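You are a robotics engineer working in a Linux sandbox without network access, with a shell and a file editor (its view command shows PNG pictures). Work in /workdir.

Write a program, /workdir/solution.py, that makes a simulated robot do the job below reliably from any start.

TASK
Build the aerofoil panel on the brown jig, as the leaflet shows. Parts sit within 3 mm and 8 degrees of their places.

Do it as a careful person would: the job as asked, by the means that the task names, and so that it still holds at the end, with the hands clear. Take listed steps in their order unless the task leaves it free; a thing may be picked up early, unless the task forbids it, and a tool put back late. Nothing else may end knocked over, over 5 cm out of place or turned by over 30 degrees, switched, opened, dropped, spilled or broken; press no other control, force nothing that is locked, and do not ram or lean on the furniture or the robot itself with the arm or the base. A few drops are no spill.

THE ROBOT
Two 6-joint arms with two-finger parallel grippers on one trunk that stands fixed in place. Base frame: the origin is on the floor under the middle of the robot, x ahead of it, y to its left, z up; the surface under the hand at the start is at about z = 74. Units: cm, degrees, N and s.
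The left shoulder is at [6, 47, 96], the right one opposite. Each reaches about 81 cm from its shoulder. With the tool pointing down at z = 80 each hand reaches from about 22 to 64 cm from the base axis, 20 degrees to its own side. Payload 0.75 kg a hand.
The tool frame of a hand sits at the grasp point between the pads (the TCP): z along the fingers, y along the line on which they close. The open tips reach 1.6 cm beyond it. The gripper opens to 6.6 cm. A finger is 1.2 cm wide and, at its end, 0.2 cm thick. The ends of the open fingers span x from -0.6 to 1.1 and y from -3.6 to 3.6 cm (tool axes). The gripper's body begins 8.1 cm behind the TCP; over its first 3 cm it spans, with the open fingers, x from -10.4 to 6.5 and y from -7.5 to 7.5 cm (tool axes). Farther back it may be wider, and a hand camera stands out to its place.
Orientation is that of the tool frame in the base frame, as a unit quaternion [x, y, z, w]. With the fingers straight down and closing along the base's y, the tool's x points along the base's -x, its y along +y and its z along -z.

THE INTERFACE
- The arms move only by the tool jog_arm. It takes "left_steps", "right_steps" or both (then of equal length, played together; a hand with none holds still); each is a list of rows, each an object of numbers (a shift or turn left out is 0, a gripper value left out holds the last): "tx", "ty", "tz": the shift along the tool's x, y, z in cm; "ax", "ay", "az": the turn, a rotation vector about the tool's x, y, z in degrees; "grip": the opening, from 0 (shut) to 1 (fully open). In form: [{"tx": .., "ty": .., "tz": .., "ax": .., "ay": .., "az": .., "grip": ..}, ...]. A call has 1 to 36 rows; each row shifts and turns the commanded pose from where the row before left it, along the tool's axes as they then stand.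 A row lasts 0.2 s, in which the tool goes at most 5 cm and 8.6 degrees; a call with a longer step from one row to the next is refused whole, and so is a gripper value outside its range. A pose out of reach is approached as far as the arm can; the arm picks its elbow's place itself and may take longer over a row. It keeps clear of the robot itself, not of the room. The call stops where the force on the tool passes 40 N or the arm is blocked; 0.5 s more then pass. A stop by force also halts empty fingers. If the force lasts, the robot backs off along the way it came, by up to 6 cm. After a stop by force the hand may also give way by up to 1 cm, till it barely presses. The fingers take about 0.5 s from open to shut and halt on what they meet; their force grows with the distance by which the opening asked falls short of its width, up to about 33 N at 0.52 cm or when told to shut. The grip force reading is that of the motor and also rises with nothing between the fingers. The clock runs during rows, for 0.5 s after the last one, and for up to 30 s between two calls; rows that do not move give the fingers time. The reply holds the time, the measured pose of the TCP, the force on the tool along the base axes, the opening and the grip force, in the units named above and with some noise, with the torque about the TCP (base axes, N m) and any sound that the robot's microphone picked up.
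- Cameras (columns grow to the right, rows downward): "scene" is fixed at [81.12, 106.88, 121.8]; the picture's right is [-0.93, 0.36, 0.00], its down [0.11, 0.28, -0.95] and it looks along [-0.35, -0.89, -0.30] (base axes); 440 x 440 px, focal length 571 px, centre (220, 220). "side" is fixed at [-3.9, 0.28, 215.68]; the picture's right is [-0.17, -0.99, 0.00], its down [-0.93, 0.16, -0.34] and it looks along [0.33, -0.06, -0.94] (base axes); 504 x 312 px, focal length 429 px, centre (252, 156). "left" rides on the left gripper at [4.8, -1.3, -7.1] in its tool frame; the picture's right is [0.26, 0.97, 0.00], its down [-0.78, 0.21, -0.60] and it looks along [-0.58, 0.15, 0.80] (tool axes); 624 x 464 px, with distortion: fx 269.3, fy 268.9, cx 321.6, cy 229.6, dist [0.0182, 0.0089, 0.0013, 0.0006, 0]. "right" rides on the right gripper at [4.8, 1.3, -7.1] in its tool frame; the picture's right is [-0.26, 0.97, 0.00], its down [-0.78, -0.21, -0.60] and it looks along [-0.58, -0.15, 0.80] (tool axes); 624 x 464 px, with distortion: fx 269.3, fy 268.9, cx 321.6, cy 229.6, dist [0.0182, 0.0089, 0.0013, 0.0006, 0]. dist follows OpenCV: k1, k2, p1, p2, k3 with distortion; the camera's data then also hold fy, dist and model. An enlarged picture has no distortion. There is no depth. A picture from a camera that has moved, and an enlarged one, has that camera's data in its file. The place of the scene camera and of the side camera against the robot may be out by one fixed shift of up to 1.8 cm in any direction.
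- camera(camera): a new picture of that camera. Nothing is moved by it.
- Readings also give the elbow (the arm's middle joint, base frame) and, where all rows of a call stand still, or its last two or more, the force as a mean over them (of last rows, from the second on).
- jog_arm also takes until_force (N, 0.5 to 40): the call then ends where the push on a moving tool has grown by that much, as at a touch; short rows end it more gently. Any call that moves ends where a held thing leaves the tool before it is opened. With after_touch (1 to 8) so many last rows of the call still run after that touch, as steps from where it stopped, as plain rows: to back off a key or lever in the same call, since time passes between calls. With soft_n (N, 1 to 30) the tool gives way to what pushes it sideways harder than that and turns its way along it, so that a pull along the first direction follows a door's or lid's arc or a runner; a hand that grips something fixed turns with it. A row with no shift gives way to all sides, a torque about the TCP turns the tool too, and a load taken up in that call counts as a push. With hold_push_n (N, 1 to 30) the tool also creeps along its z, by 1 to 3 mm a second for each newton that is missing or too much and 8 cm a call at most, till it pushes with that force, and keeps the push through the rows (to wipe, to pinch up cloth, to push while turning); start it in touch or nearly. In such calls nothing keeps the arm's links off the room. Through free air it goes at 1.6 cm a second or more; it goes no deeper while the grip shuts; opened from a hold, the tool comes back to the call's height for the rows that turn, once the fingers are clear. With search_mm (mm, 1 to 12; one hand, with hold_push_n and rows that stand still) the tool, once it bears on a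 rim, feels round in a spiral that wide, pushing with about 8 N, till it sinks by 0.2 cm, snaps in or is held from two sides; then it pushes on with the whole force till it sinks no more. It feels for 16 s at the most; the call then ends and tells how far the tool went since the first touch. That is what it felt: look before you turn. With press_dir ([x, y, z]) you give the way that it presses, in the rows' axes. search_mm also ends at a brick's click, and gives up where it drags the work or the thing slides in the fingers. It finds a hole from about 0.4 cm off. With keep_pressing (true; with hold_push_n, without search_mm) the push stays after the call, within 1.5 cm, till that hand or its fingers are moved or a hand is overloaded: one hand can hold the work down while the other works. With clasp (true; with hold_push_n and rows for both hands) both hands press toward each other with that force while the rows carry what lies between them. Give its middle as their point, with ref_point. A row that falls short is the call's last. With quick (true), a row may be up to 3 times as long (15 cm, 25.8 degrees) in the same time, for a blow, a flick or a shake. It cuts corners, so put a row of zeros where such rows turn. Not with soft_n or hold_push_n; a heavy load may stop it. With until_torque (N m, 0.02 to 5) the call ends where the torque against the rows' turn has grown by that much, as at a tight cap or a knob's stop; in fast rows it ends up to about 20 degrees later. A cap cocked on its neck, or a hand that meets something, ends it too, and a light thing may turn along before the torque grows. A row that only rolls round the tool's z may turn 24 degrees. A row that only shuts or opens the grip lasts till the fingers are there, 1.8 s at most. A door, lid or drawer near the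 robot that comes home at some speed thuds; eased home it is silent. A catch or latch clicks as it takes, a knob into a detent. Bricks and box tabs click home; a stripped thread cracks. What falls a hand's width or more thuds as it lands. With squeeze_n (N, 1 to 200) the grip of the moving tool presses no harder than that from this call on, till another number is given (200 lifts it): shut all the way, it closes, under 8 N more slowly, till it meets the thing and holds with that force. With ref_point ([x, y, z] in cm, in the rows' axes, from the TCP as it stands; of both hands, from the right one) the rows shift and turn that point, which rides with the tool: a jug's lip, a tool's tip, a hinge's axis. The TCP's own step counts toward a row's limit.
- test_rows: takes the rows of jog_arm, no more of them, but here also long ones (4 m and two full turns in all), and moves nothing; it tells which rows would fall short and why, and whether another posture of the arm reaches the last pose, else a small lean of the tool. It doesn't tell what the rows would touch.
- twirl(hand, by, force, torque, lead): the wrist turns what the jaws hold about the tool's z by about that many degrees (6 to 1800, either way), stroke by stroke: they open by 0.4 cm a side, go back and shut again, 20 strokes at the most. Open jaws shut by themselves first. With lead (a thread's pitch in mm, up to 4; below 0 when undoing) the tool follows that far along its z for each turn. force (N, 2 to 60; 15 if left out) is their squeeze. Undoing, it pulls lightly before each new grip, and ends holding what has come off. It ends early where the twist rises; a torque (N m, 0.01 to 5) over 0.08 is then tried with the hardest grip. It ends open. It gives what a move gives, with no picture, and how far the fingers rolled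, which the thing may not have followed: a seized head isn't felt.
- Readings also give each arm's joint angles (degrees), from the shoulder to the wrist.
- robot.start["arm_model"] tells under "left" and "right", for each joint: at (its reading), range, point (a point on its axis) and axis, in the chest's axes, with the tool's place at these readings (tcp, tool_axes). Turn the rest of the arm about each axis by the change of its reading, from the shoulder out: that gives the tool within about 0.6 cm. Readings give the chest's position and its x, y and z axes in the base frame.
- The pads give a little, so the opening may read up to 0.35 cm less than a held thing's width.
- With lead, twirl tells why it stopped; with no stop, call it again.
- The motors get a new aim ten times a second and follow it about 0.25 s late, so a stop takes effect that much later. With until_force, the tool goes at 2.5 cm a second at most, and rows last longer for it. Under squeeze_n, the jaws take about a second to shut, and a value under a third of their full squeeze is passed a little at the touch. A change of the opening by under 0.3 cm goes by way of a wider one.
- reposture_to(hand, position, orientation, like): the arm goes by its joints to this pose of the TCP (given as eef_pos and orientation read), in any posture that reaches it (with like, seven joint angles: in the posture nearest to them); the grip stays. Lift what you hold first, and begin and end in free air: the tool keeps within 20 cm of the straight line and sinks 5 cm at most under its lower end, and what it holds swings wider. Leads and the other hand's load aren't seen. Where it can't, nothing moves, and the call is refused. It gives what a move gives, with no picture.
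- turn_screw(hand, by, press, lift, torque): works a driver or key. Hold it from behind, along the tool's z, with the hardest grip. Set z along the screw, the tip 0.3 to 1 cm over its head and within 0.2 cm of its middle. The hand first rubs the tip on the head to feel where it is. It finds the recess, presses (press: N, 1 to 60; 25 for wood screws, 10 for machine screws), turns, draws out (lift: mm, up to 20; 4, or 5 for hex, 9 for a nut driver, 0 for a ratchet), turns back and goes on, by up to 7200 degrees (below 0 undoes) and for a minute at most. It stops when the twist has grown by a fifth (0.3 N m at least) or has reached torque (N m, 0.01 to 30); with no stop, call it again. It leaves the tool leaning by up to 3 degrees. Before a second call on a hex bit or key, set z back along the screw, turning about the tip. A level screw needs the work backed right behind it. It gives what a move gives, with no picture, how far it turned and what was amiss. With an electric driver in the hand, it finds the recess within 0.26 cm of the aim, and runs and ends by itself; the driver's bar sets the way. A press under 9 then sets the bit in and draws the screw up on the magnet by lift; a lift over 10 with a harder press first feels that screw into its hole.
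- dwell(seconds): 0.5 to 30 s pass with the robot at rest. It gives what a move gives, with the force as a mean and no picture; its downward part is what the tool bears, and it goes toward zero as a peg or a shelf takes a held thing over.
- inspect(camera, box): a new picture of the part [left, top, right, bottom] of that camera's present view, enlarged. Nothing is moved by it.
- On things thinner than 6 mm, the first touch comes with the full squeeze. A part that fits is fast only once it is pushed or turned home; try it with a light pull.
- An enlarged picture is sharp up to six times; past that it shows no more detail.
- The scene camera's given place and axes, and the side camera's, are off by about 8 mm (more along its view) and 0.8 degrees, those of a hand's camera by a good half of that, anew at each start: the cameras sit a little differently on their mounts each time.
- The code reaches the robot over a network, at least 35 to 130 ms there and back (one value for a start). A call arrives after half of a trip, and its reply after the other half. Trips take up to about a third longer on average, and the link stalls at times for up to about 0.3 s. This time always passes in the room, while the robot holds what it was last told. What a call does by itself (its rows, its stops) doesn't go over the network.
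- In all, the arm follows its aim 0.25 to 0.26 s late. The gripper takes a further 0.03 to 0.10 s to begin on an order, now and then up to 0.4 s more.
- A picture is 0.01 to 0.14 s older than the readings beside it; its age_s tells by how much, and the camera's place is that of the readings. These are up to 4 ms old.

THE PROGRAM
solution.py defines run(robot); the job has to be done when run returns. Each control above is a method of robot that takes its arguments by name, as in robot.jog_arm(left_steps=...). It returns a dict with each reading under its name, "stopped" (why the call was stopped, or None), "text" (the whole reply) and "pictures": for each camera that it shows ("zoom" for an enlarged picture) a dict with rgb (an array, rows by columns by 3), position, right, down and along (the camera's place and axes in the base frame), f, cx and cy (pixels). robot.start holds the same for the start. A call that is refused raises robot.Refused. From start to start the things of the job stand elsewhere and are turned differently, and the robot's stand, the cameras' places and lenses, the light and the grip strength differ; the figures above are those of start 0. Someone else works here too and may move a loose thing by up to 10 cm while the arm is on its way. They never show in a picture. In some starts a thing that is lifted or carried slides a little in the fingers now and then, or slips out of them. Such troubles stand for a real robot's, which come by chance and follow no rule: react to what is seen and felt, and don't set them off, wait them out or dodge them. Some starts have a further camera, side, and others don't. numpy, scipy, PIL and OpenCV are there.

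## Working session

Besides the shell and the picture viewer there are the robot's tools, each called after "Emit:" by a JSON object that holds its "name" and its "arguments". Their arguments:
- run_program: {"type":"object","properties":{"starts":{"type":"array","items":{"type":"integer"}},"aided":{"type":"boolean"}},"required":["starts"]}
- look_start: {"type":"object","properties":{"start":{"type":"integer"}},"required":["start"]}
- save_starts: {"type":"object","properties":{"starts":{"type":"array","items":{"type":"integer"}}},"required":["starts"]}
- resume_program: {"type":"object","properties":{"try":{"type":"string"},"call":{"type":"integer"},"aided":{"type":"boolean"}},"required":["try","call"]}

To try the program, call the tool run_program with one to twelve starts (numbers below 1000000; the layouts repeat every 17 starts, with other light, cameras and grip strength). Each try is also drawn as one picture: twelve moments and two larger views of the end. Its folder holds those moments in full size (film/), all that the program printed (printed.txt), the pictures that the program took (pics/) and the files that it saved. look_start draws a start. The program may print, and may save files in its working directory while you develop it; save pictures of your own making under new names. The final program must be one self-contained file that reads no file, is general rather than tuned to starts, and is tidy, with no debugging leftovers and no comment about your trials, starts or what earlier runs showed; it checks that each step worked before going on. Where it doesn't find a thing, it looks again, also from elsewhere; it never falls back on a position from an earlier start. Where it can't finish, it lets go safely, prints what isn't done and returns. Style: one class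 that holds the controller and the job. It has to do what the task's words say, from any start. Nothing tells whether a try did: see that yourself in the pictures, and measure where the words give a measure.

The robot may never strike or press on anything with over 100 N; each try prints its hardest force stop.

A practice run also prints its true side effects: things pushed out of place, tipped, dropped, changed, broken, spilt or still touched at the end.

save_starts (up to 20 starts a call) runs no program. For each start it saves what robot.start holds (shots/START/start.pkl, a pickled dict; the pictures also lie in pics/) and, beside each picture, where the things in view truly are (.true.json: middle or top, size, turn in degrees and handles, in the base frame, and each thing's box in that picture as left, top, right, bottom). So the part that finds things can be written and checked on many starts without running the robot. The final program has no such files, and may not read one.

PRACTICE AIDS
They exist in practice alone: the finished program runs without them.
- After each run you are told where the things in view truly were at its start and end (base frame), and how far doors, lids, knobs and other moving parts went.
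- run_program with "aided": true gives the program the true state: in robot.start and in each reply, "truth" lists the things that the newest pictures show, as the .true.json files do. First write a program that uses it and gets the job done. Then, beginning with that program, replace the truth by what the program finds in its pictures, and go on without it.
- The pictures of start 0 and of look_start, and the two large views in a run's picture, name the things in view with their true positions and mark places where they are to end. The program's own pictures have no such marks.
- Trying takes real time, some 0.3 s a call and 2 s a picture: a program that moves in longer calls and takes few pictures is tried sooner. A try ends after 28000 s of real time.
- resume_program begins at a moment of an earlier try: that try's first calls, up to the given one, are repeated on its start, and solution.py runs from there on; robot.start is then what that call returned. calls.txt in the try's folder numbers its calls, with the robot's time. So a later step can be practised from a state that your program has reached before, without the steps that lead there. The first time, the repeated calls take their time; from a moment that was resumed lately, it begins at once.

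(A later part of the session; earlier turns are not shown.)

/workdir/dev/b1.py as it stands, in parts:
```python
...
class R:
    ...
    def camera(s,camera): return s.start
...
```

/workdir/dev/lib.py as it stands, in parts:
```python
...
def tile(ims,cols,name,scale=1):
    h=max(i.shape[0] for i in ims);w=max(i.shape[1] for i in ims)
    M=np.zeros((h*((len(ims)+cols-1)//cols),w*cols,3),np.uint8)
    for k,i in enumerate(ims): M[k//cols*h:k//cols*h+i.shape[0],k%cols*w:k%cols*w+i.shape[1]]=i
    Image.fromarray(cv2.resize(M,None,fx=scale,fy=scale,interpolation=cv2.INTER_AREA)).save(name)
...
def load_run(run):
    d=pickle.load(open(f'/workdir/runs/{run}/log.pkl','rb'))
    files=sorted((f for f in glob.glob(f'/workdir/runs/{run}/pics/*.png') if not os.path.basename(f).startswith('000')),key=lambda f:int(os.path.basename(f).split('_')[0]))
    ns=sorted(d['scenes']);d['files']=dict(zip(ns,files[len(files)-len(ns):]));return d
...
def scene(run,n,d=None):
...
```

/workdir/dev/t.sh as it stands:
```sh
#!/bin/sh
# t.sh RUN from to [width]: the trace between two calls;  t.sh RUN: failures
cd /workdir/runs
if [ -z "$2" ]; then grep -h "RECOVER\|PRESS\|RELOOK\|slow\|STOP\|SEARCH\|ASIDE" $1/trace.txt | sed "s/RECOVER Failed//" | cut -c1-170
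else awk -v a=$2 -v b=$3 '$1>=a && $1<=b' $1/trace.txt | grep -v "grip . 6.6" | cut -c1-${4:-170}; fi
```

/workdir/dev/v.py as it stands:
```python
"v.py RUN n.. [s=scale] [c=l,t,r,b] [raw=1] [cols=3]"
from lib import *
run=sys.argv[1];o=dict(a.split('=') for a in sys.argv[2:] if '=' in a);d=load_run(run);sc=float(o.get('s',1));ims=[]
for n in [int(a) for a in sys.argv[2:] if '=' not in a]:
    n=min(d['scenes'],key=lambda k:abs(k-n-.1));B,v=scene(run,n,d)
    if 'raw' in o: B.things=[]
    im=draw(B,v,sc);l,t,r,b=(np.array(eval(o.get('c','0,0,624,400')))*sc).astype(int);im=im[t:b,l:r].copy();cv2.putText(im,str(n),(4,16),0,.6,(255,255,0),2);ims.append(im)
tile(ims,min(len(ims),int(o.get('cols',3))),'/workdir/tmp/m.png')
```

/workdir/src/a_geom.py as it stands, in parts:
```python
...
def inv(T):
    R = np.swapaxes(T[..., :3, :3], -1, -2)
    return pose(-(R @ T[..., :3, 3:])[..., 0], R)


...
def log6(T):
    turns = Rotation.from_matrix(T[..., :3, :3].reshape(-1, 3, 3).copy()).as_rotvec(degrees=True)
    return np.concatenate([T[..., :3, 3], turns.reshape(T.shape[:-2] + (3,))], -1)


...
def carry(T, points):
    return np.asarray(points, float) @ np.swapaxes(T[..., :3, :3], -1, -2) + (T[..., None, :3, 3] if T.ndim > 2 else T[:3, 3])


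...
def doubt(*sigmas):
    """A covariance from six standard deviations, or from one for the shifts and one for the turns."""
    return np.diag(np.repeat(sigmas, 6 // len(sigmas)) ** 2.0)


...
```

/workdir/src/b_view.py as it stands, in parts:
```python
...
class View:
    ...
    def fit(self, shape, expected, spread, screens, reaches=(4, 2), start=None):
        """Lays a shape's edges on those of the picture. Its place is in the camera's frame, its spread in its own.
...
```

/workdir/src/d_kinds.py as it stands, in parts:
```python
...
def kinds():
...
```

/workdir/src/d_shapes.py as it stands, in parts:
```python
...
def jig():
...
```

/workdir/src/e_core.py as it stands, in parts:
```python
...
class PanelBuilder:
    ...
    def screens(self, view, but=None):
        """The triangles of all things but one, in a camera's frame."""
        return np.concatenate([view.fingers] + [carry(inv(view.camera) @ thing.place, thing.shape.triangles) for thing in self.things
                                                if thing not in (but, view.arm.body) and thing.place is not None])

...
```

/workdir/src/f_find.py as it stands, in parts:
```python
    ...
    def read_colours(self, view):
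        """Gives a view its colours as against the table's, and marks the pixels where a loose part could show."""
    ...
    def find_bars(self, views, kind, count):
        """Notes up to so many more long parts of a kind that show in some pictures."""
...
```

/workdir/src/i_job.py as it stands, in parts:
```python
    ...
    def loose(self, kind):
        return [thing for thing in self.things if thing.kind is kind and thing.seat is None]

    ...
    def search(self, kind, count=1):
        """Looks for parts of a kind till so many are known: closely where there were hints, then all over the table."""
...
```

```bash
cd /workdir/dev; cat > p1.py <<'E'
from lib import *
run=sys.argv[1];a,b=int(sys.argv[2]),int(sys.argv[3]);d=load_run(run)
np.set_printoptions(precision=2,suppress=True,linewidth=200)
J=d['scenes'][max(d['scenes'])]['jig']
for l in d['log']:
    if a<=l['n']<=b: print(l['n'],l['arm'][0],l['rows'],carry(inv(J)@l['tool'],(.24,0,1.62)),'z',l['tool'][:3,2],'s%.2f'%l['strain'],l['force'],l['width'])
E
python p1.py 028_start16 832 844; for s in 3 6 7 9 12 13 14; do grep -B2 "PRESS \(foam\|servo\|carbon\)" ../runs/028_start$s/trace.txt | grep track | cut -c1-130; done; cat ../src/c_arm.py
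```

```text
832 r 32 [ -6.7  -13.93   5.09] z [-0. -0. -1.] s-0.36 [-8.9 -3.6  1.1] 0.0
834 r 3 [ -6.19 -13.76   3.36] z [-0.01 -0.   -1.  ] s0.03 [-9.1 -2.8  2.5] 0.0
835 r 1 [ -5.94 -13.8    3.1 ] z [ 0.01  0.   -1.  ] s0.08 [0.9 0.6 3.1] 0.0
836 r 1 [ -6.14 -13.67   2.57] z [ 0.    0.01 -1.  ] s-0.04 [ 0.9 -0.2  3.2] 0.0
837 r 1 [ -6.12 -13.68   2.57] z [ 0.  0. -1.] s0.36 [ 1.1 -1.   8.3] 0.0
838 r 1 [ -6.1  -13.69   2.58] z [ 0.01  0.   -1.  ] s0.76 [ 1.8  0.4 14.4] 0.0
839 r 1 [ -5.54 -13.65   2.7 ] z [ 0. -0. -1.] s0.96 [-10.1  -3.8  16.2] 0.0
840 r 1 [ -4.21 -13.68   2.77] z [ 0.03  0.01 -1.  ] s1.14 [-2.9 -1.4 12.2] 0.0
841 r 1 [ -5.03 -13.66   2.83] z [ 0.01  0.   -1.  ] s1.34 [5.6 3.3 8.6] 0.0
842 r 1 [ -5.28 -13.67   2.77] z [ 0. -0. -1.] s1.40 [-1.4 -1.  19.7] 0.0
843 r 1 [ -4.73 -13.65   2.83] z [ 0.02  0.   -1.  ] s1.64 [-5.7 -2.3 18.8] 0.0
844 r 1 [ -4.35 -13.68   2.74] z [ 0.03  0.01 -1.  ] s1.70 [ 8.7  3.8 19.4] 0.0
 535   track r ok [.92 .86] [.02 -.01 .20][.3 .7 -.2] @ [-5.98 -4.61 .20][.3 .7 -.2]
 577   track r ok [.96 .83] [-.08 -.03 .50][-.3 2.1 .1] @ [-6.08 4.57 .50][-.3 2.1 .1]
 762   track r ok [.89 .78] [-.17 .14 -.16][-.0 1.6 -.2] @ [-.37 .14 -.16][-.0 1.6 -.2]
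 480   track r ok [1.00 .93] [-.23 .01 .05][.0 .2 .1] @ [-6.23 -9.19 .05][.0 .2 .1]
 553   track r ok [.93 .85] [.12 .01 .24][.4 -1.6 .1] @ [-5.88 4.61 .24][.4 -1.6 .1]
 642   track l ok [.82 .70] [.23 .01 .64][.7 -10.1 .1] @ [-5.77 13.81 .64][.7 -10.1 .1]
 660   track l ok [.86 .69] [.32 -.14 .78][-1.2 -4.2 -1.8] @ [-5.68 13.66 .78][-1.2 -4.2 -1.8]
 519   track r ok [.75 .66] [-.07 -.01 .31][.5 .6 -.0] @ [-6.07 -4.61 .31][.5 .6 -.0]
 576   track r ok [.79 .68] [-.12 -.05 .23][.1 -5.2 .2] @ [-6.12 4.55 .23][.1 -5.2 .2]
 629   track r ok [.91 .79] [-.02 .02 .13][-.5 2.7 .2] @ [-6.02 9.22 .13][-.5 2.7 .2]
 482   track r ok [.99 .92] [-.29 -.02 .14][.2 .1 -.1] @ [-6.29 -9.22 .14][.2 .1 -.1]
 593   track r ok [.86 .81] [-.13 .09 .07][-.0 -1.2 -.2] @ [-6.13 9.29 .07][-.0 -1.2 -.2]
 485   track r ok [.96 .84] [-.02 -.11 .53][.0 .9 .1] @ [-6.02 -4.71 .53][.0 .9 .1]
 591   track r ok [.98 .85] [-.18 -.06 .04][-.4 .2 .3] @ [-6.18 9.14 .04][-.4 .2 .3]
 800   track l ok [.96 .83] [-.01 .22 -.13][-.3 -.0 -.1] @ [2.92 .22 1.25][-.3 -.0 -.1]


# ---------------------------------------------------------------- the arms

class Arm:
    """The geometry of one arm (waist, shoulder, elbow, forearm roll, wrist pitch, tool roll) and what is known of it."""

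    USED = [0, 1, 3, 4, 5, 6]
    PLAY = np.array([0.33, 0.8, 0.35, 0.12, 0.12, 0.12])    # how far friction keeps a moving joint behind its aim

    def __init__(self, name, start):
        model = start["arm_model"][name]
        at, point, axis = (np.array(model[key])[self.USED] for key in ("at", "point", "axis"))
        self.name, self.side = name, np.sign(point[1, 1])
        self.signs = np.array([np.sign(axis[0, 2]), 1, 1] * 2)[[0, 1, 2, 3, 4, 0]]
        self.limits = np.sort(np.array(model["range"])[self.USED] * self.signs[:, None], axis=1)
        self.shoulder = point[1] + start["chest position"]
        self.upper = carry(inv(spin("z", at[0] * self.signs[0]) @ spin("y", at[1])), point[2] - point[1]) * [1, 0, 1]
        self.forearm = np.linalg.norm(point[4] - point[2])
        self.hand = np.linalg.norm(model["tcp"] - point[4])
        self.home = shift(30, 42 * self.side, 104) @ pointing()
        self.errors = np.zeros(15)      # of the joints' zeros, the hand's seat and the shoulder's place
        self.trim = np.eye(4)           # what the last picture added to these, valid near where it was taken
        self.slack = np.zeros(6)        # where in its play each joint's aim stands
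        self.sag = np.zeros(6)          # the load as last seen in free air
        self.adrift, self.parked = True, False
        self.held = self.hold = self.anchor = self.span = self.body = None
        self.update(start)
        self.aim = self.q.copy()
        self.mount = inv(self.forward(self.q)) @ View(start["pictures"][name]).camera

    def elbow(self, q):
        return shift(*self.shoulder) @ spin("z", q[..., 0]) @ spin("y", q[..., 1]) @ shift(*self.upper)

    def forward(self, q):
        """The tool's pose as the motors read it."""
        wrist = self.elbow(q) @ spin("y", q[..., 2]) @ shift(z=self.forearm)
        return wrist @ spin("z", q[..., 3]) @ spin("y", q[..., 4]) @ spin("z", q[..., 5]) @ shift(z=self.hand)

    def inverse(self, T):
        """Joint angles for poses, elbow up and wrist bent down; not a number where they are out of reach."""
        x, y, z = np.moveaxis(T[..., :3, 3] - self.hand * T[..., :3, 2] - self.shoulder, -1, 0)
        upper, crank = np.linalg.norm(self.upper), np.arctan2(self.upper[0], self.upper[2])
        cosine = (x * x + y * y + z * z - upper ** 2 - self.forearm ** 2) / (2 * upper * self.forearm)
        bend = np.arccos(np.where(abs(cosine) < 1, cosine, np.nan))
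        slope = np.arctan2(np.hypot(x, y), z) - np.arctan2(self.forearm * np.sin(bend), upper + self.forearm * np.cos(bend))
        q = np.degrees([np.arctan2(y, x), slope - crank, bend + crank])
        R = inv(spin("z", q[0]) @ spin("y", q[1] + q[2])) @ T
        wrist = np.degrees([np.arctan2(R[..., 1, 2], R[..., 0, 2]), np.arccos(np.clip(R[..., 2, 2], -1, 1)),
                            np.arctan2(R[..., 2, 1], -R[..., 2, 0])])
        return np.moveaxis(np.concatenate([q, wrist]), 0, -1)

    def update(self, reply):
        """Takes the readings, each of them rounded, together to find the joint angles."""
        read = {key[len(self.name) + 1:]: np.array(value) for key, value in reply.items() if key.startswith(self.name + "_")}
        q = read["joint angles"][self.USED] * self.signs + np.r_[np.zeros((1, 6)), np.eye(6) * 0.1]
        tool = pose(read["eef_pos"], Rotation.from_quat(read["orientation"]).as_matrix())
        misses = np.c_[log6(inv(tool) @ self.forward(q)) / np.repeat([0.012, 0.04], 3),
                       (self.elbow(q)[:, :3, 3] - read["elbow"]) / 0.012, (q - q[0]) / 0.035]
        self.q = q[0] - 0.1 * np.linalg.lstsq((misses[1:] - misses[0]).T, misses[0], rcond=None)[0]
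        self.width, self.force = float(read["grip_width"]), read["force"]

    def calibrated(self, q, errors):
        return pose(errors[..., 12:]) @ self.forward(q + errors[..., :6]) @ exp6(errors[..., 6:12])

    def tool(self, q=None):
        """Where the fingers truly are at these joint readings."""
        return self.trim @ self.calibrated(self.q if q is None else q, self.errors)

    def joints(self, tool):
        """The joint readings at which the fingers truly are at this pose."""
        return self.inverse(pose(-self.errors[12:]) @ inv(self.trim) @ tool @ inv(exp6(self.errors[6:12]))) - self.errors[:6]

    def room(self, q):
        """By how many degrees a posture stays inside the joints' ranges, short of a straight elbow or wrist."""
        low, high = self.limits[:, 0].copy(), self.limits[:, 1].copy()
        low[2:5], high[3] = (28, -115, 10), 115
        return np.nan_to_num(np.minimum(q - low, high - q).min(-1), nan=-99.0)

    def droop(self, q):
        """How far the aim has to stand off each joint for it to bear the arm's weight."""
        heights = (self.forward(q + np.r_[np.zeros((1, 6)), np.eye(6)]) @ shift(z=-10))[:, 2, 3]
        return (heights[1:] - heights[0]) * [0, 1.38, 0.93, 5.7, 4, 0]

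    def load(self):
        """How far the aim stands off each joint beyond what weight and friction account for."""
        return self.aim - self.slack - self.droop(self.q) - self.q

    def strain(self):
        """How far under the hand its aim lies because it bears on something."""
        return self.forward(self.q)[2, 3] - self.forward(self.q + self.load() - self.sag)[2, 3]

    def grips(self, width):
        return max(width - 0.55, 0.4 * width) < self.width < width + 0.4

    def spine(self, q):
        """Points along the forearm (eight) and on to the hand's body."""
        elbow, tool = self.elbow(q)[..., :3, 3], self.forward(q)
        wrist, body = (tool[..., :3, 3] - back * tool[..., :3, 2] for back in (self.hand, 10))
        return np.moveaxis(np.concatenate([np.linspace(elbow, wrist, 8), np.linspace(wrist, body, 4)[1:]]), 0, -2)


def elbow_room(one, q_one, other, q_other):
    """The room between the forearm of either arm and the other arm."""
    distances = np.linalg.norm(one.spine(q_one)[..., None, :] - other.spine(q_other)[..., None, :, :], axis=-1)
    distances[..., 8:, 8:] = np.inf
    return distances.min((-1, -2)) - 11
```

```bash
cd /workdir; dev/t.sh 028_start3 225 262 190 | grep -v "grip\|steady" | grep -v "misfit \[[1-9][0-9]"; echo; dev/t.sh 028_start8 350 375 190 | grep -v "grip\|steady" | grep -v "misfit \[[1-9][0-9]"; echo; dev/t.sh 028_start6 40 62 190 | grep carbon;  dev/t.sh 028_start6 790 820 190 | grep -v "grip\|steady" | grep -v "misfit \[[1-9][0-9]"; echo;  dev/t.sh 028_start2 130 160 190 | grep -v "grip\|steady" | grep -v "misfit \[[1-9][0-9]"
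```

```text
 227   track r ok [.83 .70] [.08 .00 .18][-.2 .9 -.1] @ [.13 -6.94 2.13][-.3 -.5 .3]
 228   track r ok [.83 .70] [.08 .00 .18][-.1 .9 -.0] @ [.14 -6.93 2.13][-.2 -.6 .4]
 239   lower [-.03 .01 1.86 s-0.0] [-.14 -.13 1.27 s-0.1] [.01 .08 .98 s-0.0] [.02 .06 .73 s0.1] [.02 -.00 .21 s0.0] [.04 .07 .17 s0.2] [.03 .07 .17 s0.4] [.04 .04 .19 s0.7]
 240   track r ok [.80 .66] [.07 .00 .16][-.6 .4 -.3] @ [-.04 -6.90 .05][-.6 .1 -.2]
 240   misfit [.06 .06]
 245   track r ok [.81 .72] [-.00 -.01 -.01][-.0 .7 .1] @ [-.00 -6.91 -.01][-.0 .7 .1]
 245   misfit [.02 .09]
 245  === 4 plywood rib -2.3
 245  PICK left tip[4.6 .0 .4] z[-.3 .0 -1.0] cam[-1.0 .0 .3]
 246  RECOVER Failed("a pose is out of the left arm's reach")
 246  PICK left tip[4.6 .0 .4] z[-.3 .0 -1.0] cam[-1.0 .0 .3]
 246  RECOVER Failed("a pose is out of the left arm's reach")
 246  PICK left tip[4.6 .0 .4] z[-.3 .0 -1.0] cam[-1.0 .0 .3]
 246  RECOVER Failed("a pose is out of the left arm's reach")
 246  PICK left tip[4.6 .0 .4] z[-.3 .0 -1.0] cam[-1.0 .0 .3]
 246  RECOVER Failed("a pose is out of the left arm's reach")
 246  PICK left tip[1.9 .0 .8] z[-.3 .0 -1.0] cam[-1.0 .0 .3]
 248   track l ok [.83 .67] [-.05 -.03 -.10][-.1 .0 -.1] @ [-1.45 39.47 -.23][-.0 .1 -.0]
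 248   again 0.00 [-.05 -.03 -.10 -.14 .02 -.09]
 257   track l ok [.95 .75] [-.02 .00 -.06][.4 .6 -.2] @ [-1.42 39.55 4.94][-.2 .4 -.1]
 257  HAND_OVER left tip[-4.5 .0 1.5] z[.7 .0 -.7] cam[.7 .0 .7]
 260   track l ok [.94 .76] [-.11 .00 -.00][.4 -3.5 -.1] @ [-16.93 1.64 21.38][-60.6 13.5 133.1]
 262   track r ok [.90 .77] [-.24 -.09 .14][-.6 .7 -.3] @ [-16.83 1.54 21.29][-60.0 12.4 133.4]

 353   track r ok [.84 .66] [-.02 -.03 -.11][2.1 .4 -.1] @ [-.02 2.27 -.11][2.1 .4 -.1]
 353   misfit [.09 -.06]
 353  === 6 plywood rib 6.9
 353  PICK left tip[4.6 .0 .3] z[.0 .0 -1.0] cam[-1.0 .0 -.0]
 356   track l ok [.73 .63] [.14 -.00 .05][-.6 .2 .1] @ [-1.62 34.36 -.32][-.4 .3 .1]
 356   again 0.00 [.14 -.00 .05 -.60 .19 .11]
 364   track l ok [.91 .74] [.00 .00 .00][-.4 -1.2 -.1] @ [-1.53 34.39 4.67][-.0 -.9 .2]
 364  HAND_OVER left tip[-4.5 .0 1.5] z[.7 .0 -.7] cam[.7 .0 .7]
 366   track l ok [.90 .75] [-.01 .00 .05][-.5 -1.1 -.1] @ [-19.70 13.48 26.05][-4.1 -34.3 -14.0]
 366   slow route 3.7
 366  RECOVER Failed('the right arm has no free way')
 367  track l ok [.90 .73] [-.01 .00 .04][-.5 -1.0 -.1] @ [-19.71 13.48 26.05][-4.0 -34.2 -13.9]
 367  HAND_OVER left tip[-4.5 .0 1.5] z[.7 .0 -.7] cam[.7 .0 .7]
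 369   track l ok [.88 .71] [.01 -.00 -.00][-.6 -.8 -.2] @ [-11.63 16.48 27.23][-14.6 -43.0 -8.5]
 369   slow route 3.2
 369  RECOVER Failed('the right arm has no free way')
 370  track l ok [.89 .69] [-.01 -.00 .01][-.6 -1.4 -.1] @ [-11.57 16.47 27.20][-14.6 -43.7 -8.5]
 370  HAND_OVER left tip[-4.5 .0 1.5] z[.7 .0 -.7] cam[.7 .0 .7]
 372   track l ok [.90 .75] [-.00 -.00 .02][-.5 -1.1 -.1] @ [-11.35 16.51 16.06][-11.6 -17.1 31.7]
 375   track r ok [.76 .60] [-.07 -.08 .10][.8 -.4 .1] @ [-11.27 16.61 15.81][-11.2 -16.4 32.3]

  58  SEARCH carbon tube 1
  62  note carbon tube 1.54 [-8.15 -19.24 -.97][.1 .1 89.8] True
 793   track l ok [.96 .92] [.03 .06 .04][.1 .9 .0] @ [-3.26 .06 2.24][.1 .9 .0]
 793   misfit [.07 .08]
 793  === 18 carbon tube 0.0
 793  PICK right tip[.0 4.6 -.4] z[.0 .0 -1.0] cam[-.0 -1.0 -.0]
 797   track r FAILED [.10 .27] [-.03 -.21 -.25][-2.5 .0 -1.1] @ [-8.15 -19.24 -.97][.1 .1 89.8]
 797   again 1.54 [.00 .00 .00 .00 .00 .00]
 797  RECOVER Failed('a carbon tube is not where it was')
 797  SEARCH carbon tube 1
 803  note carbon tube 1.55 [-8.06 -19.10 -1.07][1.2 1.2 90.0] True
 803  PICK right tip[-.0 -4.6 -.4] z[.0 .0 -1.0] cam[-.0 -1.0 -.0]
 805   track r FAILED [.47 .60] [-.45 16.43 .95][2.8 -.0 .1] @ [-8.06 -19.10 -1.07][-1.2 1.2 -90.0]
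 805   again 1.55 [.00 .00 .00 .00 .00 .00]
 805  RECOVER Failed('a carbon tube is not where it was')
 805  SEARCH carbon tube 1

 134   lower [-.07 -.07 1.50 s-0.1] [.10 -.02 1.13 s-0.0] [.08 .06 .88 s0.1] [-.00 -.01 .49 s0.1] [.00 -.02 .16 s0.3] [.03 .01 .03 s0.4]
 135   track r ok [.76 .65] [-.01 .00 -.08][1.0 2.1 -.3] @ [.06 -16.21 .12][-.1 -1.7 .0]
 135   misfit [.03 .37]
 140   track r ok [.91 .76] [-.03 -.01 .03][.9 .3 .1] @ [-.03 -16.21 .03][.9 .3 .1]
 140   misfit [.04 .07]
 140  === 2 plywood rib -11.5
 140  PICK left tip[1.9 .0 .7] z[.0 .0 -1.0] cam[-1.0 .0 -.0]
 143   track l ok [.82 .70] [.06 -.01 -.20][.7 -.6 -.2] @ [-1.52 39.45 -.34][.7 -.5 -.1]
 143   again 0.00 [.06 -.01 -.20 .74 -.56 -.24]
 149   track l ok [.98 .85] [-.09 .01 -.04][.5 -1.1 .3] @ [-1.70 39.56 4.28][.0 -.8 .1]
 149  HAND_OVER left tip[-6.8 .0 1.2] z[.7 .0 -.7] cam[.7 .0 .7]
 151   track l ok [.96 .83] [-.07 .01 -.16][.3 .6 -.1] @ [-17.61 10.51 25.94][4.0 -31.1 -9.9]
 151   slow route 3.5
 151  RECOVER Failed('the right arm has no free way')
 152  track l ok [.94 .87] [-.06 .02 -.16][.2 .7 -.1] @ [-17.62 10.51 25.93][4.0 -30.9 -9.8]
 152  HAND_OVER left tip[-6.8 .0 1.2] z[.7 .0 -.7] cam[.7 .0 .7]
 154   track l ok [.93 .86] [-.06 .02 -.13][.3 .9 -.1] @ [-26.31 -2.33 14.41][-26.0 46.9 95.0]
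 156   track r ok [.79 .61] [-.06 -.01 -.01][1.3 .2 1.4] @ [-26.36 -2.30 14.32][-24.4 48.2 94.2]
```

```bash
cd /workdir/dev; cat b9.py; cat ../src/a_geom.py | sed -n 1,140p
```

```text
from lib import *
for st in eval(sys.argv[1]):
    run=glob.glob(f'/workdir/runs/02[67]_start{st}')[0].split('/')[-1];d=load_run(run);ns=sorted(d['scenes'])
    cand=[n for n in ns if 36<n<=62];r=[n for n in cand if d['scenes'][n]['arm']=='right' and d['scenes'][n]['fixtures']['rack'] is not None];l=[n for n in ns if n<r[0] and d['scenes'][n]['arm']=='left'][-3]
    views=[]
    for n in (l,r[5]):
        B,v=scene(run,n,d);B.read_colours(v);views.append(v)
    J=B.jig.place;tr=truth(st);out=[]
    for k in ('spruce spar','carbon tube'):
        for t in B.find_bars(views,B.kinds[k]):
            c=t.place[:3,3];e=min((c-np.array(x['centre']) for x in tr if x['name']==k),key=np.linalg.norm)
            out.append(f'{k[0]} {t.merit:.2f} {np.round(e,1)}')
    print(st,' | '.join(out))
"""Builds the aerofoil panel on its jig with two soft arms that are steered by their hand cameras."""
from collections import namedtuple
from functools import lru_cache

import cv2
import numpy as np
from scipy.sparse.csgraph import dijkstra
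from scipy.spatial import ConvexHull
from scipy.spatial.transform import Rotation


# ---------------------------------------------------------------- poses (4 x 4 matrices, cm and degrees)

def pose(p=(0, 0, 0), R=None):
    p, R = np.asarray(p, float), np.eye(3) if R is None else np.asarray(R)
    T = np.zeros(np.broadcast_shapes(p.shape[:-1], R.shape[:-2]) + (4, 4))
    T[..., :3, :3], T[..., :3, 3], T[..., 3, 3] = R, p, 1
    return T


def shift(x=0.0, y=0.0, z=0.0):
    return pose(np.stack(np.broadcast_arrays(x, y, z), -1))


def spin(axis, degrees):
    i, j = {"x": (1, 2), "y": (2, 0), "z": (0, 1)}[axis]
    c, s = np.cos(np.radians(degrees)), np.sin(np.radians(degrees))
    T = np.tile(np.eye(4), np.shape(c) + (1, 1))
    T[..., i, i], T[..., i, j], T[..., j, i], T[..., j, j] = c, -s, s, c
    return T


def inv(T):
    R = np.swapaxes(T[..., :3, :3], -1, -2)
    return pose(-(R @ T[..., :3, 3:])[..., 0], R)


def exp6(v):
    """The pose of a shift and a rotation vector."""
    v = np.array(v, float)
    return pose(v[..., :3], Rotation.from_rotvec(v[..., 3:], degrees=True).as_matrix())


def log6(T):
    turns = Rotation.from_matrix(T[..., :3, :3].reshape(-1, 3, 3).copy()).as_rotvec(degrees=True)
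    return np.concatenate([T[..., :3, 3], turns.reshape(T.shape[:-2] + (3,))], -1)


def adjoint(T):
    """Turns a small motion in the frame T into the same motion in the frame that T is given in."""
    R = T[:3, :3]
    return np.block([[R, np.radians(np.cross(T[:3, 3], R.T).T)], [np.zeros((3, 3)), R]])


def carry(T, points):
    return np.asarray(points, float) @ np.swapaxes(T[..., :3, :3], -1, -2) + (T[..., None, :3, 3] if T.ndim > 2 else T[:3, 3])


def unit(v):
    v = np.asarray(v, float)
    return v / np.maximum(np.linalg.norm(v, axis=-1, keepdims=True), 1e-12)


def apart(A, B):
    """Distance and angle between two poses."""
    v = log6(inv(A) @ B)
    return np.linalg.norm(v[..., :3], axis=-1), np.linalg.norm(v[..., 3:], axis=-1)


def heading(T):
    return np.degrees(np.arctan2(T[..., 1, 0], T[..., 0, 0]))


def wrap(degrees):
    return (degrees + 180.0) % 360.0 - 180.0


def doubt(*sigmas):
    """A covariance from six standard deviations, or from one for the shifts and one for the turns."""
    return np.diag(np.repeat(sigmas, 6 // len(sigmas)) ** 2.0)


def grid(*axes):
    return [a.ravel() for a in np.meshgrid(*axes, indexing="ij")]


def shortest_path(lengths, start, end):
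    """The length and the nodes of the shortest path in a graph; no nodes if there is none."""
    totals, before = dijkstra(lengths, indices=start, return_predecessors=True)
    path = [end] if np.isfinite(totals[end]) else []
    while path and path[0] != start:
        path.insert(0, before[path[0]])
    return totals[end], path


def pointing(yaw=0.0, ahead=0.0, aside=0.0):
    """The tool pointing down and closing along y, then leant toward +x and +y, then turned about z."""
    return spin("z", yaw) @ spin("x", aside) @ spin("y", 180 - np.asarray(ahead, float))


def leaning(yaw, lean, toward):
    """The tool pointing down and turned about z, then leant toward a heading."""
    return spin("z", toward) @ spin("y", -lean) @ pointing(yaw - toward)


def backed(tool, distance):
    """A tool's pose drawn back, half along the fingers and half straight up."""
    return pose(np.asarray(distance)[..., None] * unit([0, 0, 1] - tool[..., :3, 2])) @ tool


# ---------------------------------------------------------------- shapes

def ear_clip(polygon):
    """Index triples that fill a plane polygon."""
    P = np.asarray(polygon, float)

    def side(a, b, c):
        return (b[0] - a[0]) * (c[..., 1] - a[1]) - (b[1] - a[1]) * (c[..., 0] - a[0])

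    left = list(range(len(P)))
    if sum(side(P[0], P[i], P[i + 1]) for i in range(1, len(P) - 1)) < 0:
        left.reverse()
    triples = []
    while len(left) > 3:
        for k in range(len(left)):
            a, b, c = left[k - 1], left[k], left[(k + 1) % len(left)]
            rest = P[[i for i in left if i not in (a, b, c)]]
            inside = (side(P[a], P[b], rest) > 0) & (side(P[b], P[c], rest) > 0) & (side(P[c], P[a], rest) > 0)
            if side(P[a], P[b], P[c]) >= 0 and not inside.any():
                break
        triples.append((a, b, c))
        del left[k]
    return triples + [tuple(left)]


class Shape:
    """A rigid form: triangles that hide things, edges that a picture can show, and convex solids to keep off."""

    def __init__(self):
        self.triangles = np.zeros((0, 3, 3))
```

```bash
cd /workdir/dev; cat > c5.py <<'E'
from lib import *
ims=[]
for run in sys.argv[1:]:
    d=load_run(run);ns=[n for n in sorted(d['scenes']) if n<=58]
    for n in (ns[-10],ns[-1]):
        B,v=scene(run,n,d);B.things=B.things[:8];B.read_colours(v)
        m=B.kinds['carbon tube'].colour(*v.colours)&v.open&~v.board
        im=v.rgb.astype(np.uint8).copy();im2=im.copy();im2[m]=(255,0,255);ims+=[im[:400],im2[:400]]
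tile(ims,4,'/workdir/tmp/m.png',.62)
E
python c5.py 028_start6 028_start1 028_start12
```

```text
(no output)
```

View /workdir/tmp/m.png

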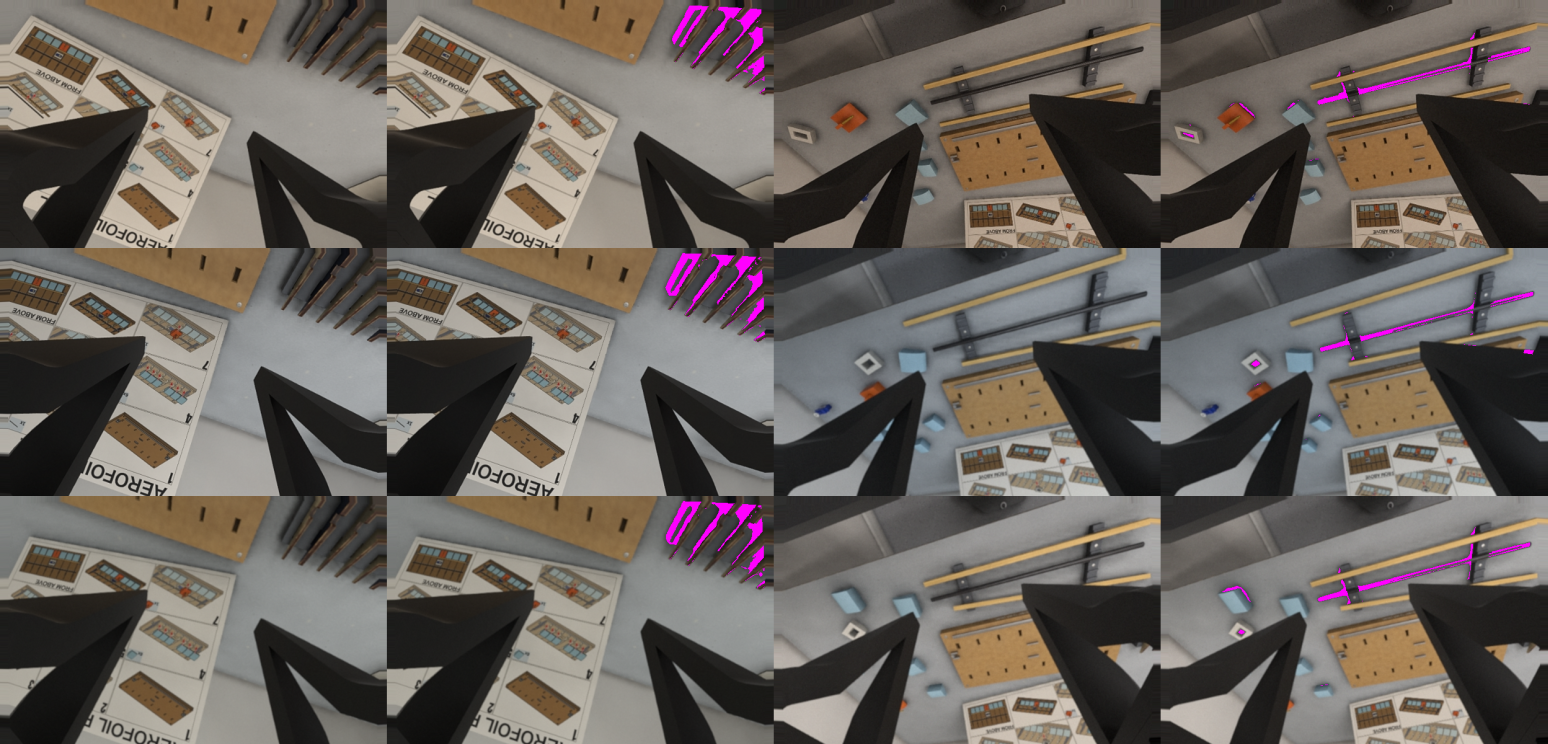

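```bash
cd /workdir/dev; cat > b10.py <<'E'
from lib import *
np.set_printoptions(precision=2,suppress=True,linewidth=200)
for run in sys.argv[1:]:
    st=int(run.split('start')[1]);d=load_run(run);ns=sorted(d['scenes'])
    cand=[n for n in ns if 36<n<=62];r=[n for n in cand if d['scenes'][n]['arm']=='right' and d['scenes'][n]['fixtures']['rack'] is not None];l=[n for n in ns if n<r[0] and d['scenes'][n]['arm']=='left'][-3]
    for cal in (0,1):
        views=[];out=[]
        for n in (l,r[5]):
            B,v=scene(run,n,d);B.things=B.things[:8]
            if cal:
                f=v.fit(B.jig.shape,inv(v.camera)@B.jig.place,doubt(.3,.5),B.screens(v,B.jig),(6,4,3,2))
                out.append(f'{f.share:.2f} {f.found} {log6(v.camera@f.place@inv(B.jig.place))[3:]} {(v.camera@f.place)[:3,3]-B.jig.place[:3,3]}')
                if f.share>.45: v.camera=B.jig.place@inv(f.place)
            B.read_colours(v);views.append(v)
        for k,c in (('spruce spar',2),('carbon tube',1)):
            B.find_bars(views,B.kinds[k],c)
            for t in B.loose(B.kinds[k]): out.append(f'{k[0]} {t.merit:.2f} {(inv(B.jig.place)@t.place)[:3,3]}')
        print(st,cal,' | '.join(out))
E
python b10.py 028_start6 028_start1 028_start12 028_start2 028_start9; cat ../src/b_view.py
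```

```text
6 0 s 1.94 [-11.42  -0.7   -1.38] | s 1.82 [-20.23  -0.03  -0.19] | c 1.70 [-17.13  -0.06  -0.2 ]


# ---------------------------------------------------------------- pictures

Fit = namedtuple("Fit", "place spread share quality count")


class View:
    """One picture without distortion. Its camera's place in the room and what screens the view are set by its taker."""

    maps = {}

    def __init__(self, picture):
        self.f, self.centre = float(picture["f"]), np.array([picture["cx"], picture["cy"]]) - 0.5
        axes = np.c_[picture["right"], picture["down"], picture["along"]]
        self.camera = pose(picture["position"], Rotation.from_matrix(axes).as_matrix())
        self.rgb = picture["rgb"].astype(np.float32)
        self.height, self.width = self.rgb.shape[:2]
        self.valid = np.ones((self.height, self.width), np.uint8)
        if "dist" in picture:
            key = (self.f, picture["fy"], *self.centre, *picture["dist"])
            if key not in View.maps:
                K = np.array([[self.f, 0, self.centre[0]], [0, picture["fy"], self.centre[1]], [0, 0, 1]])
                ideal = K.copy()
                ideal[1, 1] = self.f
                View.maps[key] = cv2.initUndistortRectifyMap(
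                    K, np.array(picture["dist"], float), None, ideal, (self.width, self.height), cv2.CV_32FC1)
            self.rgb = np.maximum(cv2.remap(self.rgb, *View.maps[key], cv2.INTER_CUBIC, borderMode=cv2.BORDER_REPLICATE), 0)
            self.valid = cv2.remap(self.valid, *View.maps[key], cv2.INTER_NEAREST)
        self.valid = cv2.erode(self.valid, np.ones((7, 7), np.uint8), borderValue=0)
        self.tone = cv2.GaussianBlur(self.rgb, (0, 0), 0.6) + 25.0

    def pixel(self, points):
        """Pixels of points that are given in the camera's frame."""
        return self.f * points[..., :2] / np.maximum(points[..., 2:], 1e-3) + self.centre

    def project(self, points):
        return self.pixel(carry(inv(self.camera), points))

    def ground(self, pixels, z):
        """Where the rays of pixels meet a level plane."""
        flat = (np.asarray(pixels, float) - self.centre) / self.f
        rays = np.concatenate([flat, np.ones(flat.shape[:-1] + (1,))], -1) @ self.camera[:3, :3].T
        return self.camera[:3, 3] + rays * (z - self.camera[2, 3]) / np.minimum(rays[..., 2:], -1e-3)

    def inside(self, pixels):
        u, v = np.moveaxis(np.round(np.clip(pixels, -1, 9999)).astype(int), -1, 0)
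        ok = (u >= 0) & (v >= 0) & (u < self.width) & (v < self.height)
        ok[ok] = self.valid[v[ok], u[ok]] > 0
        return ok

    @staticmethod
    def sample(image, pixels):
        if not pixels.size:
            return np.zeros(pixels.shape[:-1] + image.shape[2:], image.dtype)
        pixels = np.clip(pixels, -9, 9999).astype(np.float32)
        flat = pixels.reshape(len(pixels), -1, 2)
        values = cv2.remap(image, flat[..., 0], flat[..., 1], cv2.INTER_LINEAR, borderMode=cv2.BORDER_REPLICATE)
        return values.reshape(pixels.shape[:-1] + image.shape[2:])

    def silhouette(self, shape, place, mask=None, corner=(0, 0)):
        """Paints the solids of a shape, whose place is in the camera's frame, into a mask with this corner."""
        mask = np.zeros_like(self.valid) if mask is None else mask
        for cloud, _ in shape.solids:
            seen = carry(place, cloud)
            pixels = np.clip(self.pixel(seen[seen[:, 2] > 1]) - corner, -4000, 4000)
            if len(pixels) > 2:
                cv2.fillConvexPoly(mask, cv2.convexHull(np.round(pixels * 4).astype(np.int32)), 1, shift=2)
        return mask

    def edges(self, shape, place, screens, spacing=3.0):
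        """Points on the edges of a shape that the camera sees, their normals in the picture, and their edges' numbers.

        The shape's place and the other triangles that may hide it are given in the camera's frame."""
        depth = max(6.0, np.linalg.norm(carry(place, shape.edges[:, 0]), axis=1).mean())
        points, index = shape.points(spacing * depth / self.f)
        edges = shape.edges[index]
        toward = unit(inv(place)[:3, 3] - points)
        facing = np.stack([(edges[:, 2] * toward).sum(1), (edges[:, 3] * toward).sum(1)], 1)
        keep = (facing.max(1) > 0.03) & (shape.sharp[index] | (facing.min(1) <= 0.03))
        seen = carry(place, points)
        keep &= (seen[:, 2] > 2) & self.inside(self.pixel(seen))
        keep[keep] = ~hidden(seen[keep], np.concatenate([screens, carry(place, shape.triangles)]))
        tangent = self.pixel(carry(place, points + 0.01 * unit(edges[:, 1] - edges[:, 0]))) - self.pixel(seen)
        keep &= np.linalg.norm(tangent, axis=1) * seen[:, 2] / self.f > 0.002
        return points[keep], unit(tangent[keep])[:, ::-1] * [1, -1], index[keep]

    @staticmethod
    def rarity(normals):
        """Weights for edge points, so that the few that run across count as much as the many that run along."""
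        bins = (np.arctan2(*normals.T) % np.pi / np.pi * 12).astype(int) % 12
        counts = np.bincount(bins, minlength=12)
        weights = 1 / (8 + counts + np.roll(counts, 1) + np.roll(counts, -1))[bins]
        return weights / weights.sum()

    def steps_across(self, pixels, normals, reach):
        """For each point the three clearest colour steps along its normal: offsets and strengths."""
        offsets = np.arange(-reach - 1.5, reach + 1.6, 0.5)
        along = normals[:, ::-1] * [1, -1]
        line = pixels[:, None] + offsets[:, None] * normals[:, None]
        tone = sum(self.sample(self.tone, line + k * along[:, None]) for k in (-1.2, 0, 1.2)) / 3
        slope = tone[:, 2:] - tone[:, :-2]
        size = np.linalg.norm(slope, axis=2)
        slope = slope / cv2.blur(tone, (9, 1))[:, 1:-1]
        strength = np.linalg.norm(slope + 1.5 * (slope - slope.mean(2, keepdims=True)), axis=2)
        before, here, after = size[:, :-2], size[:, 1:-1], size[:, 2:]
        peaks = np.where((here >= before) & (here > after), strength[:, 1:-1], 0)
        exact = offsets[2:-2] + 0.25 * (before - after) / np.minimum(before - 2 * here + after, -1e-9)
        best = np.argsort(-peaks, axis=1)[:, :3]
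        return np.take_along_axis(exact, best, 1), np.take_along_axis(peaks, best, 1)

    def fit(self, shape, expected, spread, screens, reaches=(4, 2), start=None):
        """Lays a shape's edges on those of the picture. Its place is in the camera's frame, its spread in its own.

        The shape may also show a little stouter or slimmer than it is, and points of one edge count for less each.
        Gives the place, its covariance, and the share (plain and by rarity) and the number of the points that were found."""
        prior = np.pad(np.linalg.inv(spread), (0, 1))
        prior[6, 6] = 0.025 ** -2
        place = expected if start is None else start
        for reach in reaches:
            points, normals, index = self.edges(shape, place, screens)
            if len(points) < 8:
                return Fit(expected, spread, 0.0, 0.0, 0)
            seen = carry(place, points)
            offsets, strengths = self.steps_across(self.pixel(seen), normals, reach)
            clarity = np.clip((strengths - 0.035) / 0.1, 0, 1) / (1 + np.bincount(index)[index, None] / 10)
            slope = np.c_[normals, -(normals * seen[:, :2]).sum(1) / seen[:, 2]] * (self.f / seen[:, 2:]) @ place[:3, :3]
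            J = np.c_[slope, np.radians(np.cross(points, slope)), (slope * unit(shape.edges[index, 2:].sum(1))).sum(1)]
            x, gone, rows = np.zeros(7), np.r_[log6(inv(expected) @ place), 0], np.arange(len(points))
            for k in range(9):
                misses = offsets - (J @ x)[:, None]
                weights = clarity * np.exp(-(misses / max(0.7, 1.2 * reach * 0.75 ** k)) ** 2)
                best = weights.argmax(1)
                miss, weight = misses[rows, best], weights[rows, best] / 0.5
                H = prior + J.T @ (J * weight[:, None])
                x += np.linalg.solve(H, J.T @ (weight * miss) - prior @ (gone + x))
            place = place @ exp6(x[:6])
        found = ((abs(misses) < 0.9) & (strengths > 0.05)).any(1)
        quality = (np.exp(-(misses / 0.9) ** 2) * np.clip(strengths / 0.1, 0, 1) ** 2).max(1) @ self.rarity(normals)
        return Fit(place, np.linalg.inv(H)[:6, :6], found.mean(), quality, int(found.sum()))

    def scores(self, outline, places, width):
        """How clear a step there is, about width pixels wide, under edge points at each of many places."""
        points, normals, _ = outline
        smooth = np.log(cv2.GaussianBlur(self.tone, (0, 0), 0.6 * width))
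        smooth += 1.5 * (smooth - smooth.mean(2, keepdims=True))
        result = []
        for batch in np.array_split(places, len(places) // 2000 + 1):
            pixels = self.pixel(carry(batch, points))
            step = self.sample(smooth, pixels + width * normals) - self.sample(smooth, pixels - width * normals)
            result.append((np.tanh(np.linalg.norm(step, axis=2) / 0.5) * self.inside(pixels)) @ self.rarity(normals))
        return np.concatenate(result)Traceback (most recent call last):
  File "/workdir/dev/b10.py", line 12, in <module>
    out.append(f'{f.share:.2f} {f.found} {log6(v.camera@f.place@inv(B.jig.place))[3:]} {(v.camera@f.place)[:3,3]-B.jig.place[:3,3]}')
                                ^^^^^^^
AttributeError: 'Fit' object has no attribute 'found'. Did you mean: 'count'?
```

```bash
cd /workdir/dev; cat > b10.py <<'E'
from lib import *
np.set_printoptions(precision=1,suppress=True,linewidth=200)
for run in sys.argv[2:]:
    st=int(run.split('start')[1]);d=load_run(run);ns=sorted(d['scenes'])
    cand=[n for n in ns if 36<n<=62];r=[n for n in cand if d['scenes'][n]['arm']=='right' and d['scenes'][n]['fixtures']['rack'] is not None];l=[n for n in ns if n<r[0] and d['scenes'][n]['arm']=='left'][-3]
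    views=[]
    for n in (l,r[5]):
        B,v=scene(run,n,d);views.append(v);B.read_colours(v)
    if sys.argv[1]=='1': B.read_colours(views[0])
    keep=[t for t in B.things if not (t.kind and t.kind.long)]
    for seed in range(6):
        B.things=list(keep);out=[];B.random=np.random.default_rng(seed);t0=time.time()
        for k,c in (('spruce spar',2),('carbon tube',1)):
            B.find_bars(views,B.kinds[k],c)
            for t in B.loose(B.kinds[k]): out.append(f'{k[0]} {t.merit:.2f} {(inv(B.jig.place)@t.place)[:3,3]}')
        print(st,' | '.join(sorted(out,key=lambda s:(s[0],s[7:]))),f'{time.time()-t0:.1f}')
E
python b10.py 0 028_start6
```

```text
6 c 1.70 [-17.1  -0.1  -0.2] | s 1.94 [-11.4  -0.7  -1.4] | s 1.82 [-20.2  -0.   -0.2] 0.5
6 s 1.94 [-11.4  -0.7  -1.4] | s 1.82 [-20.2  -0.   -0.2] 0.5
6 c 1.70 [-17.1  -0.1  -0.2] | s 1.94 [-11.4  -0.6  -1.4] | s 1.82 [-20.2  -0.   -0.2] 0.5
6 c 1.70 [-17.1  -0.1  -0.2] | s 1.94 [-11.4  -0.7  -1.4] | s 1.82 [-20.2  -0.   -0.2] 0.5
6 c 1.70 [-17.1  -0.1  -0.2] | s 1.94 [-11.4  -0.7  -1.4] | s 1.82 [-20.2  -0.   -0.2] 0.5
6 c 1.70 [-17.1  -0.1  -0.2] | s 1.94 [-11.4  -0.7  -1.4] | s 1.82 [-20.2  -0.   -0.2] 0.5
```

```bash
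cd /workdir; cat > dev/q1.py <<'E'
import re,glob,sys,collections,numpy as np
S=collections.defaultdict(list)
for f in sorted(glob.glob(f'/workdir/runs/{sys.argv[1]}_start*/trace.txt')):
    L=open(f).read().split('\n');chk=False
    for i,l in enumerate(L[:-1]):
        if '===' in l: chk='check' in l
        m=re.search(r'track . ok \[(\S+) (\S+)\].*@ \[(\S+) (\S+) (\S+)\]',l);k=re.search(r'misfit \[(\S+) (\S+)\]',L[i+1])
        if m and k and max(map(float,k.groups()))<.22 and (chk or '===' in L[i+2]):
            sh,q,x,y,z=map(float,m.groups())
            kind='bar' if z>.3 and abs(y)<1 else 'pitot' if x<-5 and abs(y)<1 else 'foam' if x<-5 else 'tray/servo' if abs(y)<1 else 'rib'
            S[kind,chk].append((sh,q))
np.set_printoptions(precision=2)
for k in sorted(S): a=np.array(S[k]);print(k,len(a),np.percentile(a[:,0],[0,3,10,50]),np.percentile(a[:,1],[0,3,10,50]))
E
python dev/q1.py 028; grep -l "no longer" runs/02[4-8]*/trace.txt; python - <<'E'
import re,glob
for f in sorted(glob.glob('/workdir/runs/028_start*/trace.txt')):
    L=open(f).read().split('\n');out=[]
    for i,l in enumerate(L):
        m=re.search(r'^ *(\d+)   track . ok \[(\S+) (\S+)\] \[(\S+) (\S+) (\S+)\]\[(\S+) (\S+) (\S+)\]',l)
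        if m and 'again' not in L[i+1]:
            v=list(map(float,m.groups()))
            if abs(v[3])>.4 or abs(v[5])>.4 or abs(v[7])>6: out.append(f'{int(v[0])}:{v[3]},{v[5]},{v[7]}')
    print(f.split('/')[-2],' '.join(out))
E
```

```text
('bar', False) 32 [0.8  0.92 0.94 0.97] [0.77 0.81 0.83 0.9 ]
('bar', True) 17 [0.92 0.92 0.94 0.98] [0.84 0.84 0.85 0.88]
('foam', False) 73 [0.65 0.83 0.91 0.98] [0.58 0.78 0.83 0.91]
('foam', True) 59 [0.88 0.93 0.96 0.99] [0.68 0.86 0.89 0.95]
('pitot', False) 10 [0.75 0.76 0.8  0.88] [0.66 0.66 0.67 0.78]
('pitot', True) 9 [0.71 0.72 0.74 0.8 ] [0.6  0.61 0.64 0.71]
('rib', False) 101 [0.66 0.68 0.73 0.85] [0.53 0.56 0.62 0.7 ]
('rib', True) 71 [0.66 0.72 0.74 0.81] [0.53 0.56 0.58 0.67]
('tray/servo', False) 21 [0.64 0.67 0.7  0.84] [0.46 0.48 0.58 0.72]
('tray/servo', True) 20 [0.59 0.61 0.66 0.82] [0.52 0.54 0.56 0.66]
028_start1 
028_start11 495:0.38,0.27,-14.9 512:0.19,0.36,-6.3 523:0.51,0.28,-15.9 761:-0.42,0.34,-0.6
028_start12 98:0.02,0.02,-9.0 404:-0.03,0.44,1.8 406:-0.05,0.52,2.9 678:0.28,-0.28,-10.1 783:0.07,0.38,-6.2 786:0.08,0.23,-6.4 789:0.09,0.26,-6.6 800:0.08,0.27,-6.1
028_start13 485:-0.02,0.53,0.9
028_start14 
028_start16 
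028_start2 
028_start3 577:-0.08,0.5,2.1
028_start6 394:-0.17,0.41,1.3 623:-0.11,-0.0,29.9 642:0.23,0.64,-10.1 660:0.32,0.78,-4.2 708:-0.12,0.43,0.6
028_start7 
028_start8 746:0.06,-0.43,0.3 749:0.12,-0.63,0.6
028_start9 94:0.05,0.46,4.6
```

```bash
cd /workdir; dev/t.sh 028_start6 605 680 190 | grep -v "grip\|steady" | grep -v "misfit \[[1-9][0-9]"; cd dev; python v.py 028_start6 618 623 625 642 660 677 cols=3 s=0.85
```

```text
 605   track r ok [.91 .80] [.06 -.00 -.05][-.2 -.1 .0] @ [-20.62 3.17 2.07][.1 .3 -139.8]
 606   lower 
 609  PICK left tip[1.1 .0 1.8] z[.3 .0 -1.0] cam[1.0 .0 .3]
 612   again 1.90 [.29 -.21 -.44 -.68 -.35 -179.03]
 612  PICK left tip[1.1 .0 1.6] z[.0 .0 -1.0] cam[-1.0 .0 -.0]
 614   again 1.77 [.08 -.02 -.22 .02 -.35 .30]
 623   track l ok [.66 .46] [-.11 .00 -.00][-.2 29.9 -.4] @ [-21.45 2.41 2.72][-8.8 28.6 41.0]
 623  INSERT left 
 626   cal l True 0.73 441 [.13 .04 .02 -.07 -.01 .08]
 626   track l ok [.70 .56] [.01 -.00 -.01][-.0 .5 -.4] @ [-6.07 13.99 3.96][-.1 .7 -.2]
 629   cal l True 0.72 510 [.14 .04 .03 -.04 -.01 .11]
 629   track l ok [.64 .54] [.01 -.00 -.01][-.1 .5 -.3] @ [-6.00 13.79 3.30][.0 -.1 -.2]
 636   lower [-.01 -.08 2.13 s0.1] [-.03 .01 1.54 s-0.1] [.00 -.00 1.21 s-0.0] [.04 -.12 .90 s0.1] [-.00 .09 .53 s0.1] [-.07 .09 .12 s0.1] [.07 -.00 -.00 s0.2]
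 637   cal l True 0.74 473 [.14 .04 .03 -.09 .03 -.04]
 637   track l ok [.69 .62] [-.00 -.01 .00][-.1 .3 -.2] @ [-5.89 13.81 .90][-.2 -.4 .1]
 637   misfit [.10 -.13]
 642   track l ok [.82 .70] [.23 .01 .64][.7 -10.1 .1] @ [-5.77 13.81 .64][.7 -10.1 .1]
 642   misfit [.04 .94]
 642   PRESS foam block
 651   lower [-.16 -.00 1.30 s-0.1] [.10 -.11 .97 s-0.0] [-.07 .07 .68 s0.1] [-.03 .05 .66 s0.5] [.02 -.04 .65 s0.9]
 658   RELOOK foam block
 660   track l ok [.86 .69] [.32 -.14 .78][-1.2 -4.2 -1.8] @ [-5.68 13.66 .78][-1.2 -4.2 -1.8]
 660   misfit [.30 .91]
 660   PRESS foam block
 670   lower [-.03 .01 1.57 s-0.1] [-.07 .08 1.01 s-0.3] [-.05 .06 .70 s-0.2] [.02 -.01 .69 s0.2] [.05 -.04 .68 s0.6] [.09 -.07 .67 s1.0]
 675   RELOOK foam block
 677   track l ok [.76 .70] [-.12 -.06 .14][.5 -1.7 -.2] @ [-6.12 13.74 .14][.5 -1.7 -.2]
 677   misfit [.18 .20]
 677  === 15 tray 0.0
 677  PICK right tip[-.0 .0 .8] z[.0 .2 -1.0] cam[-.0 1.0 .2]
 680   again 2.00 [.14 -.01 -.05 -.26 .11 .23]
```

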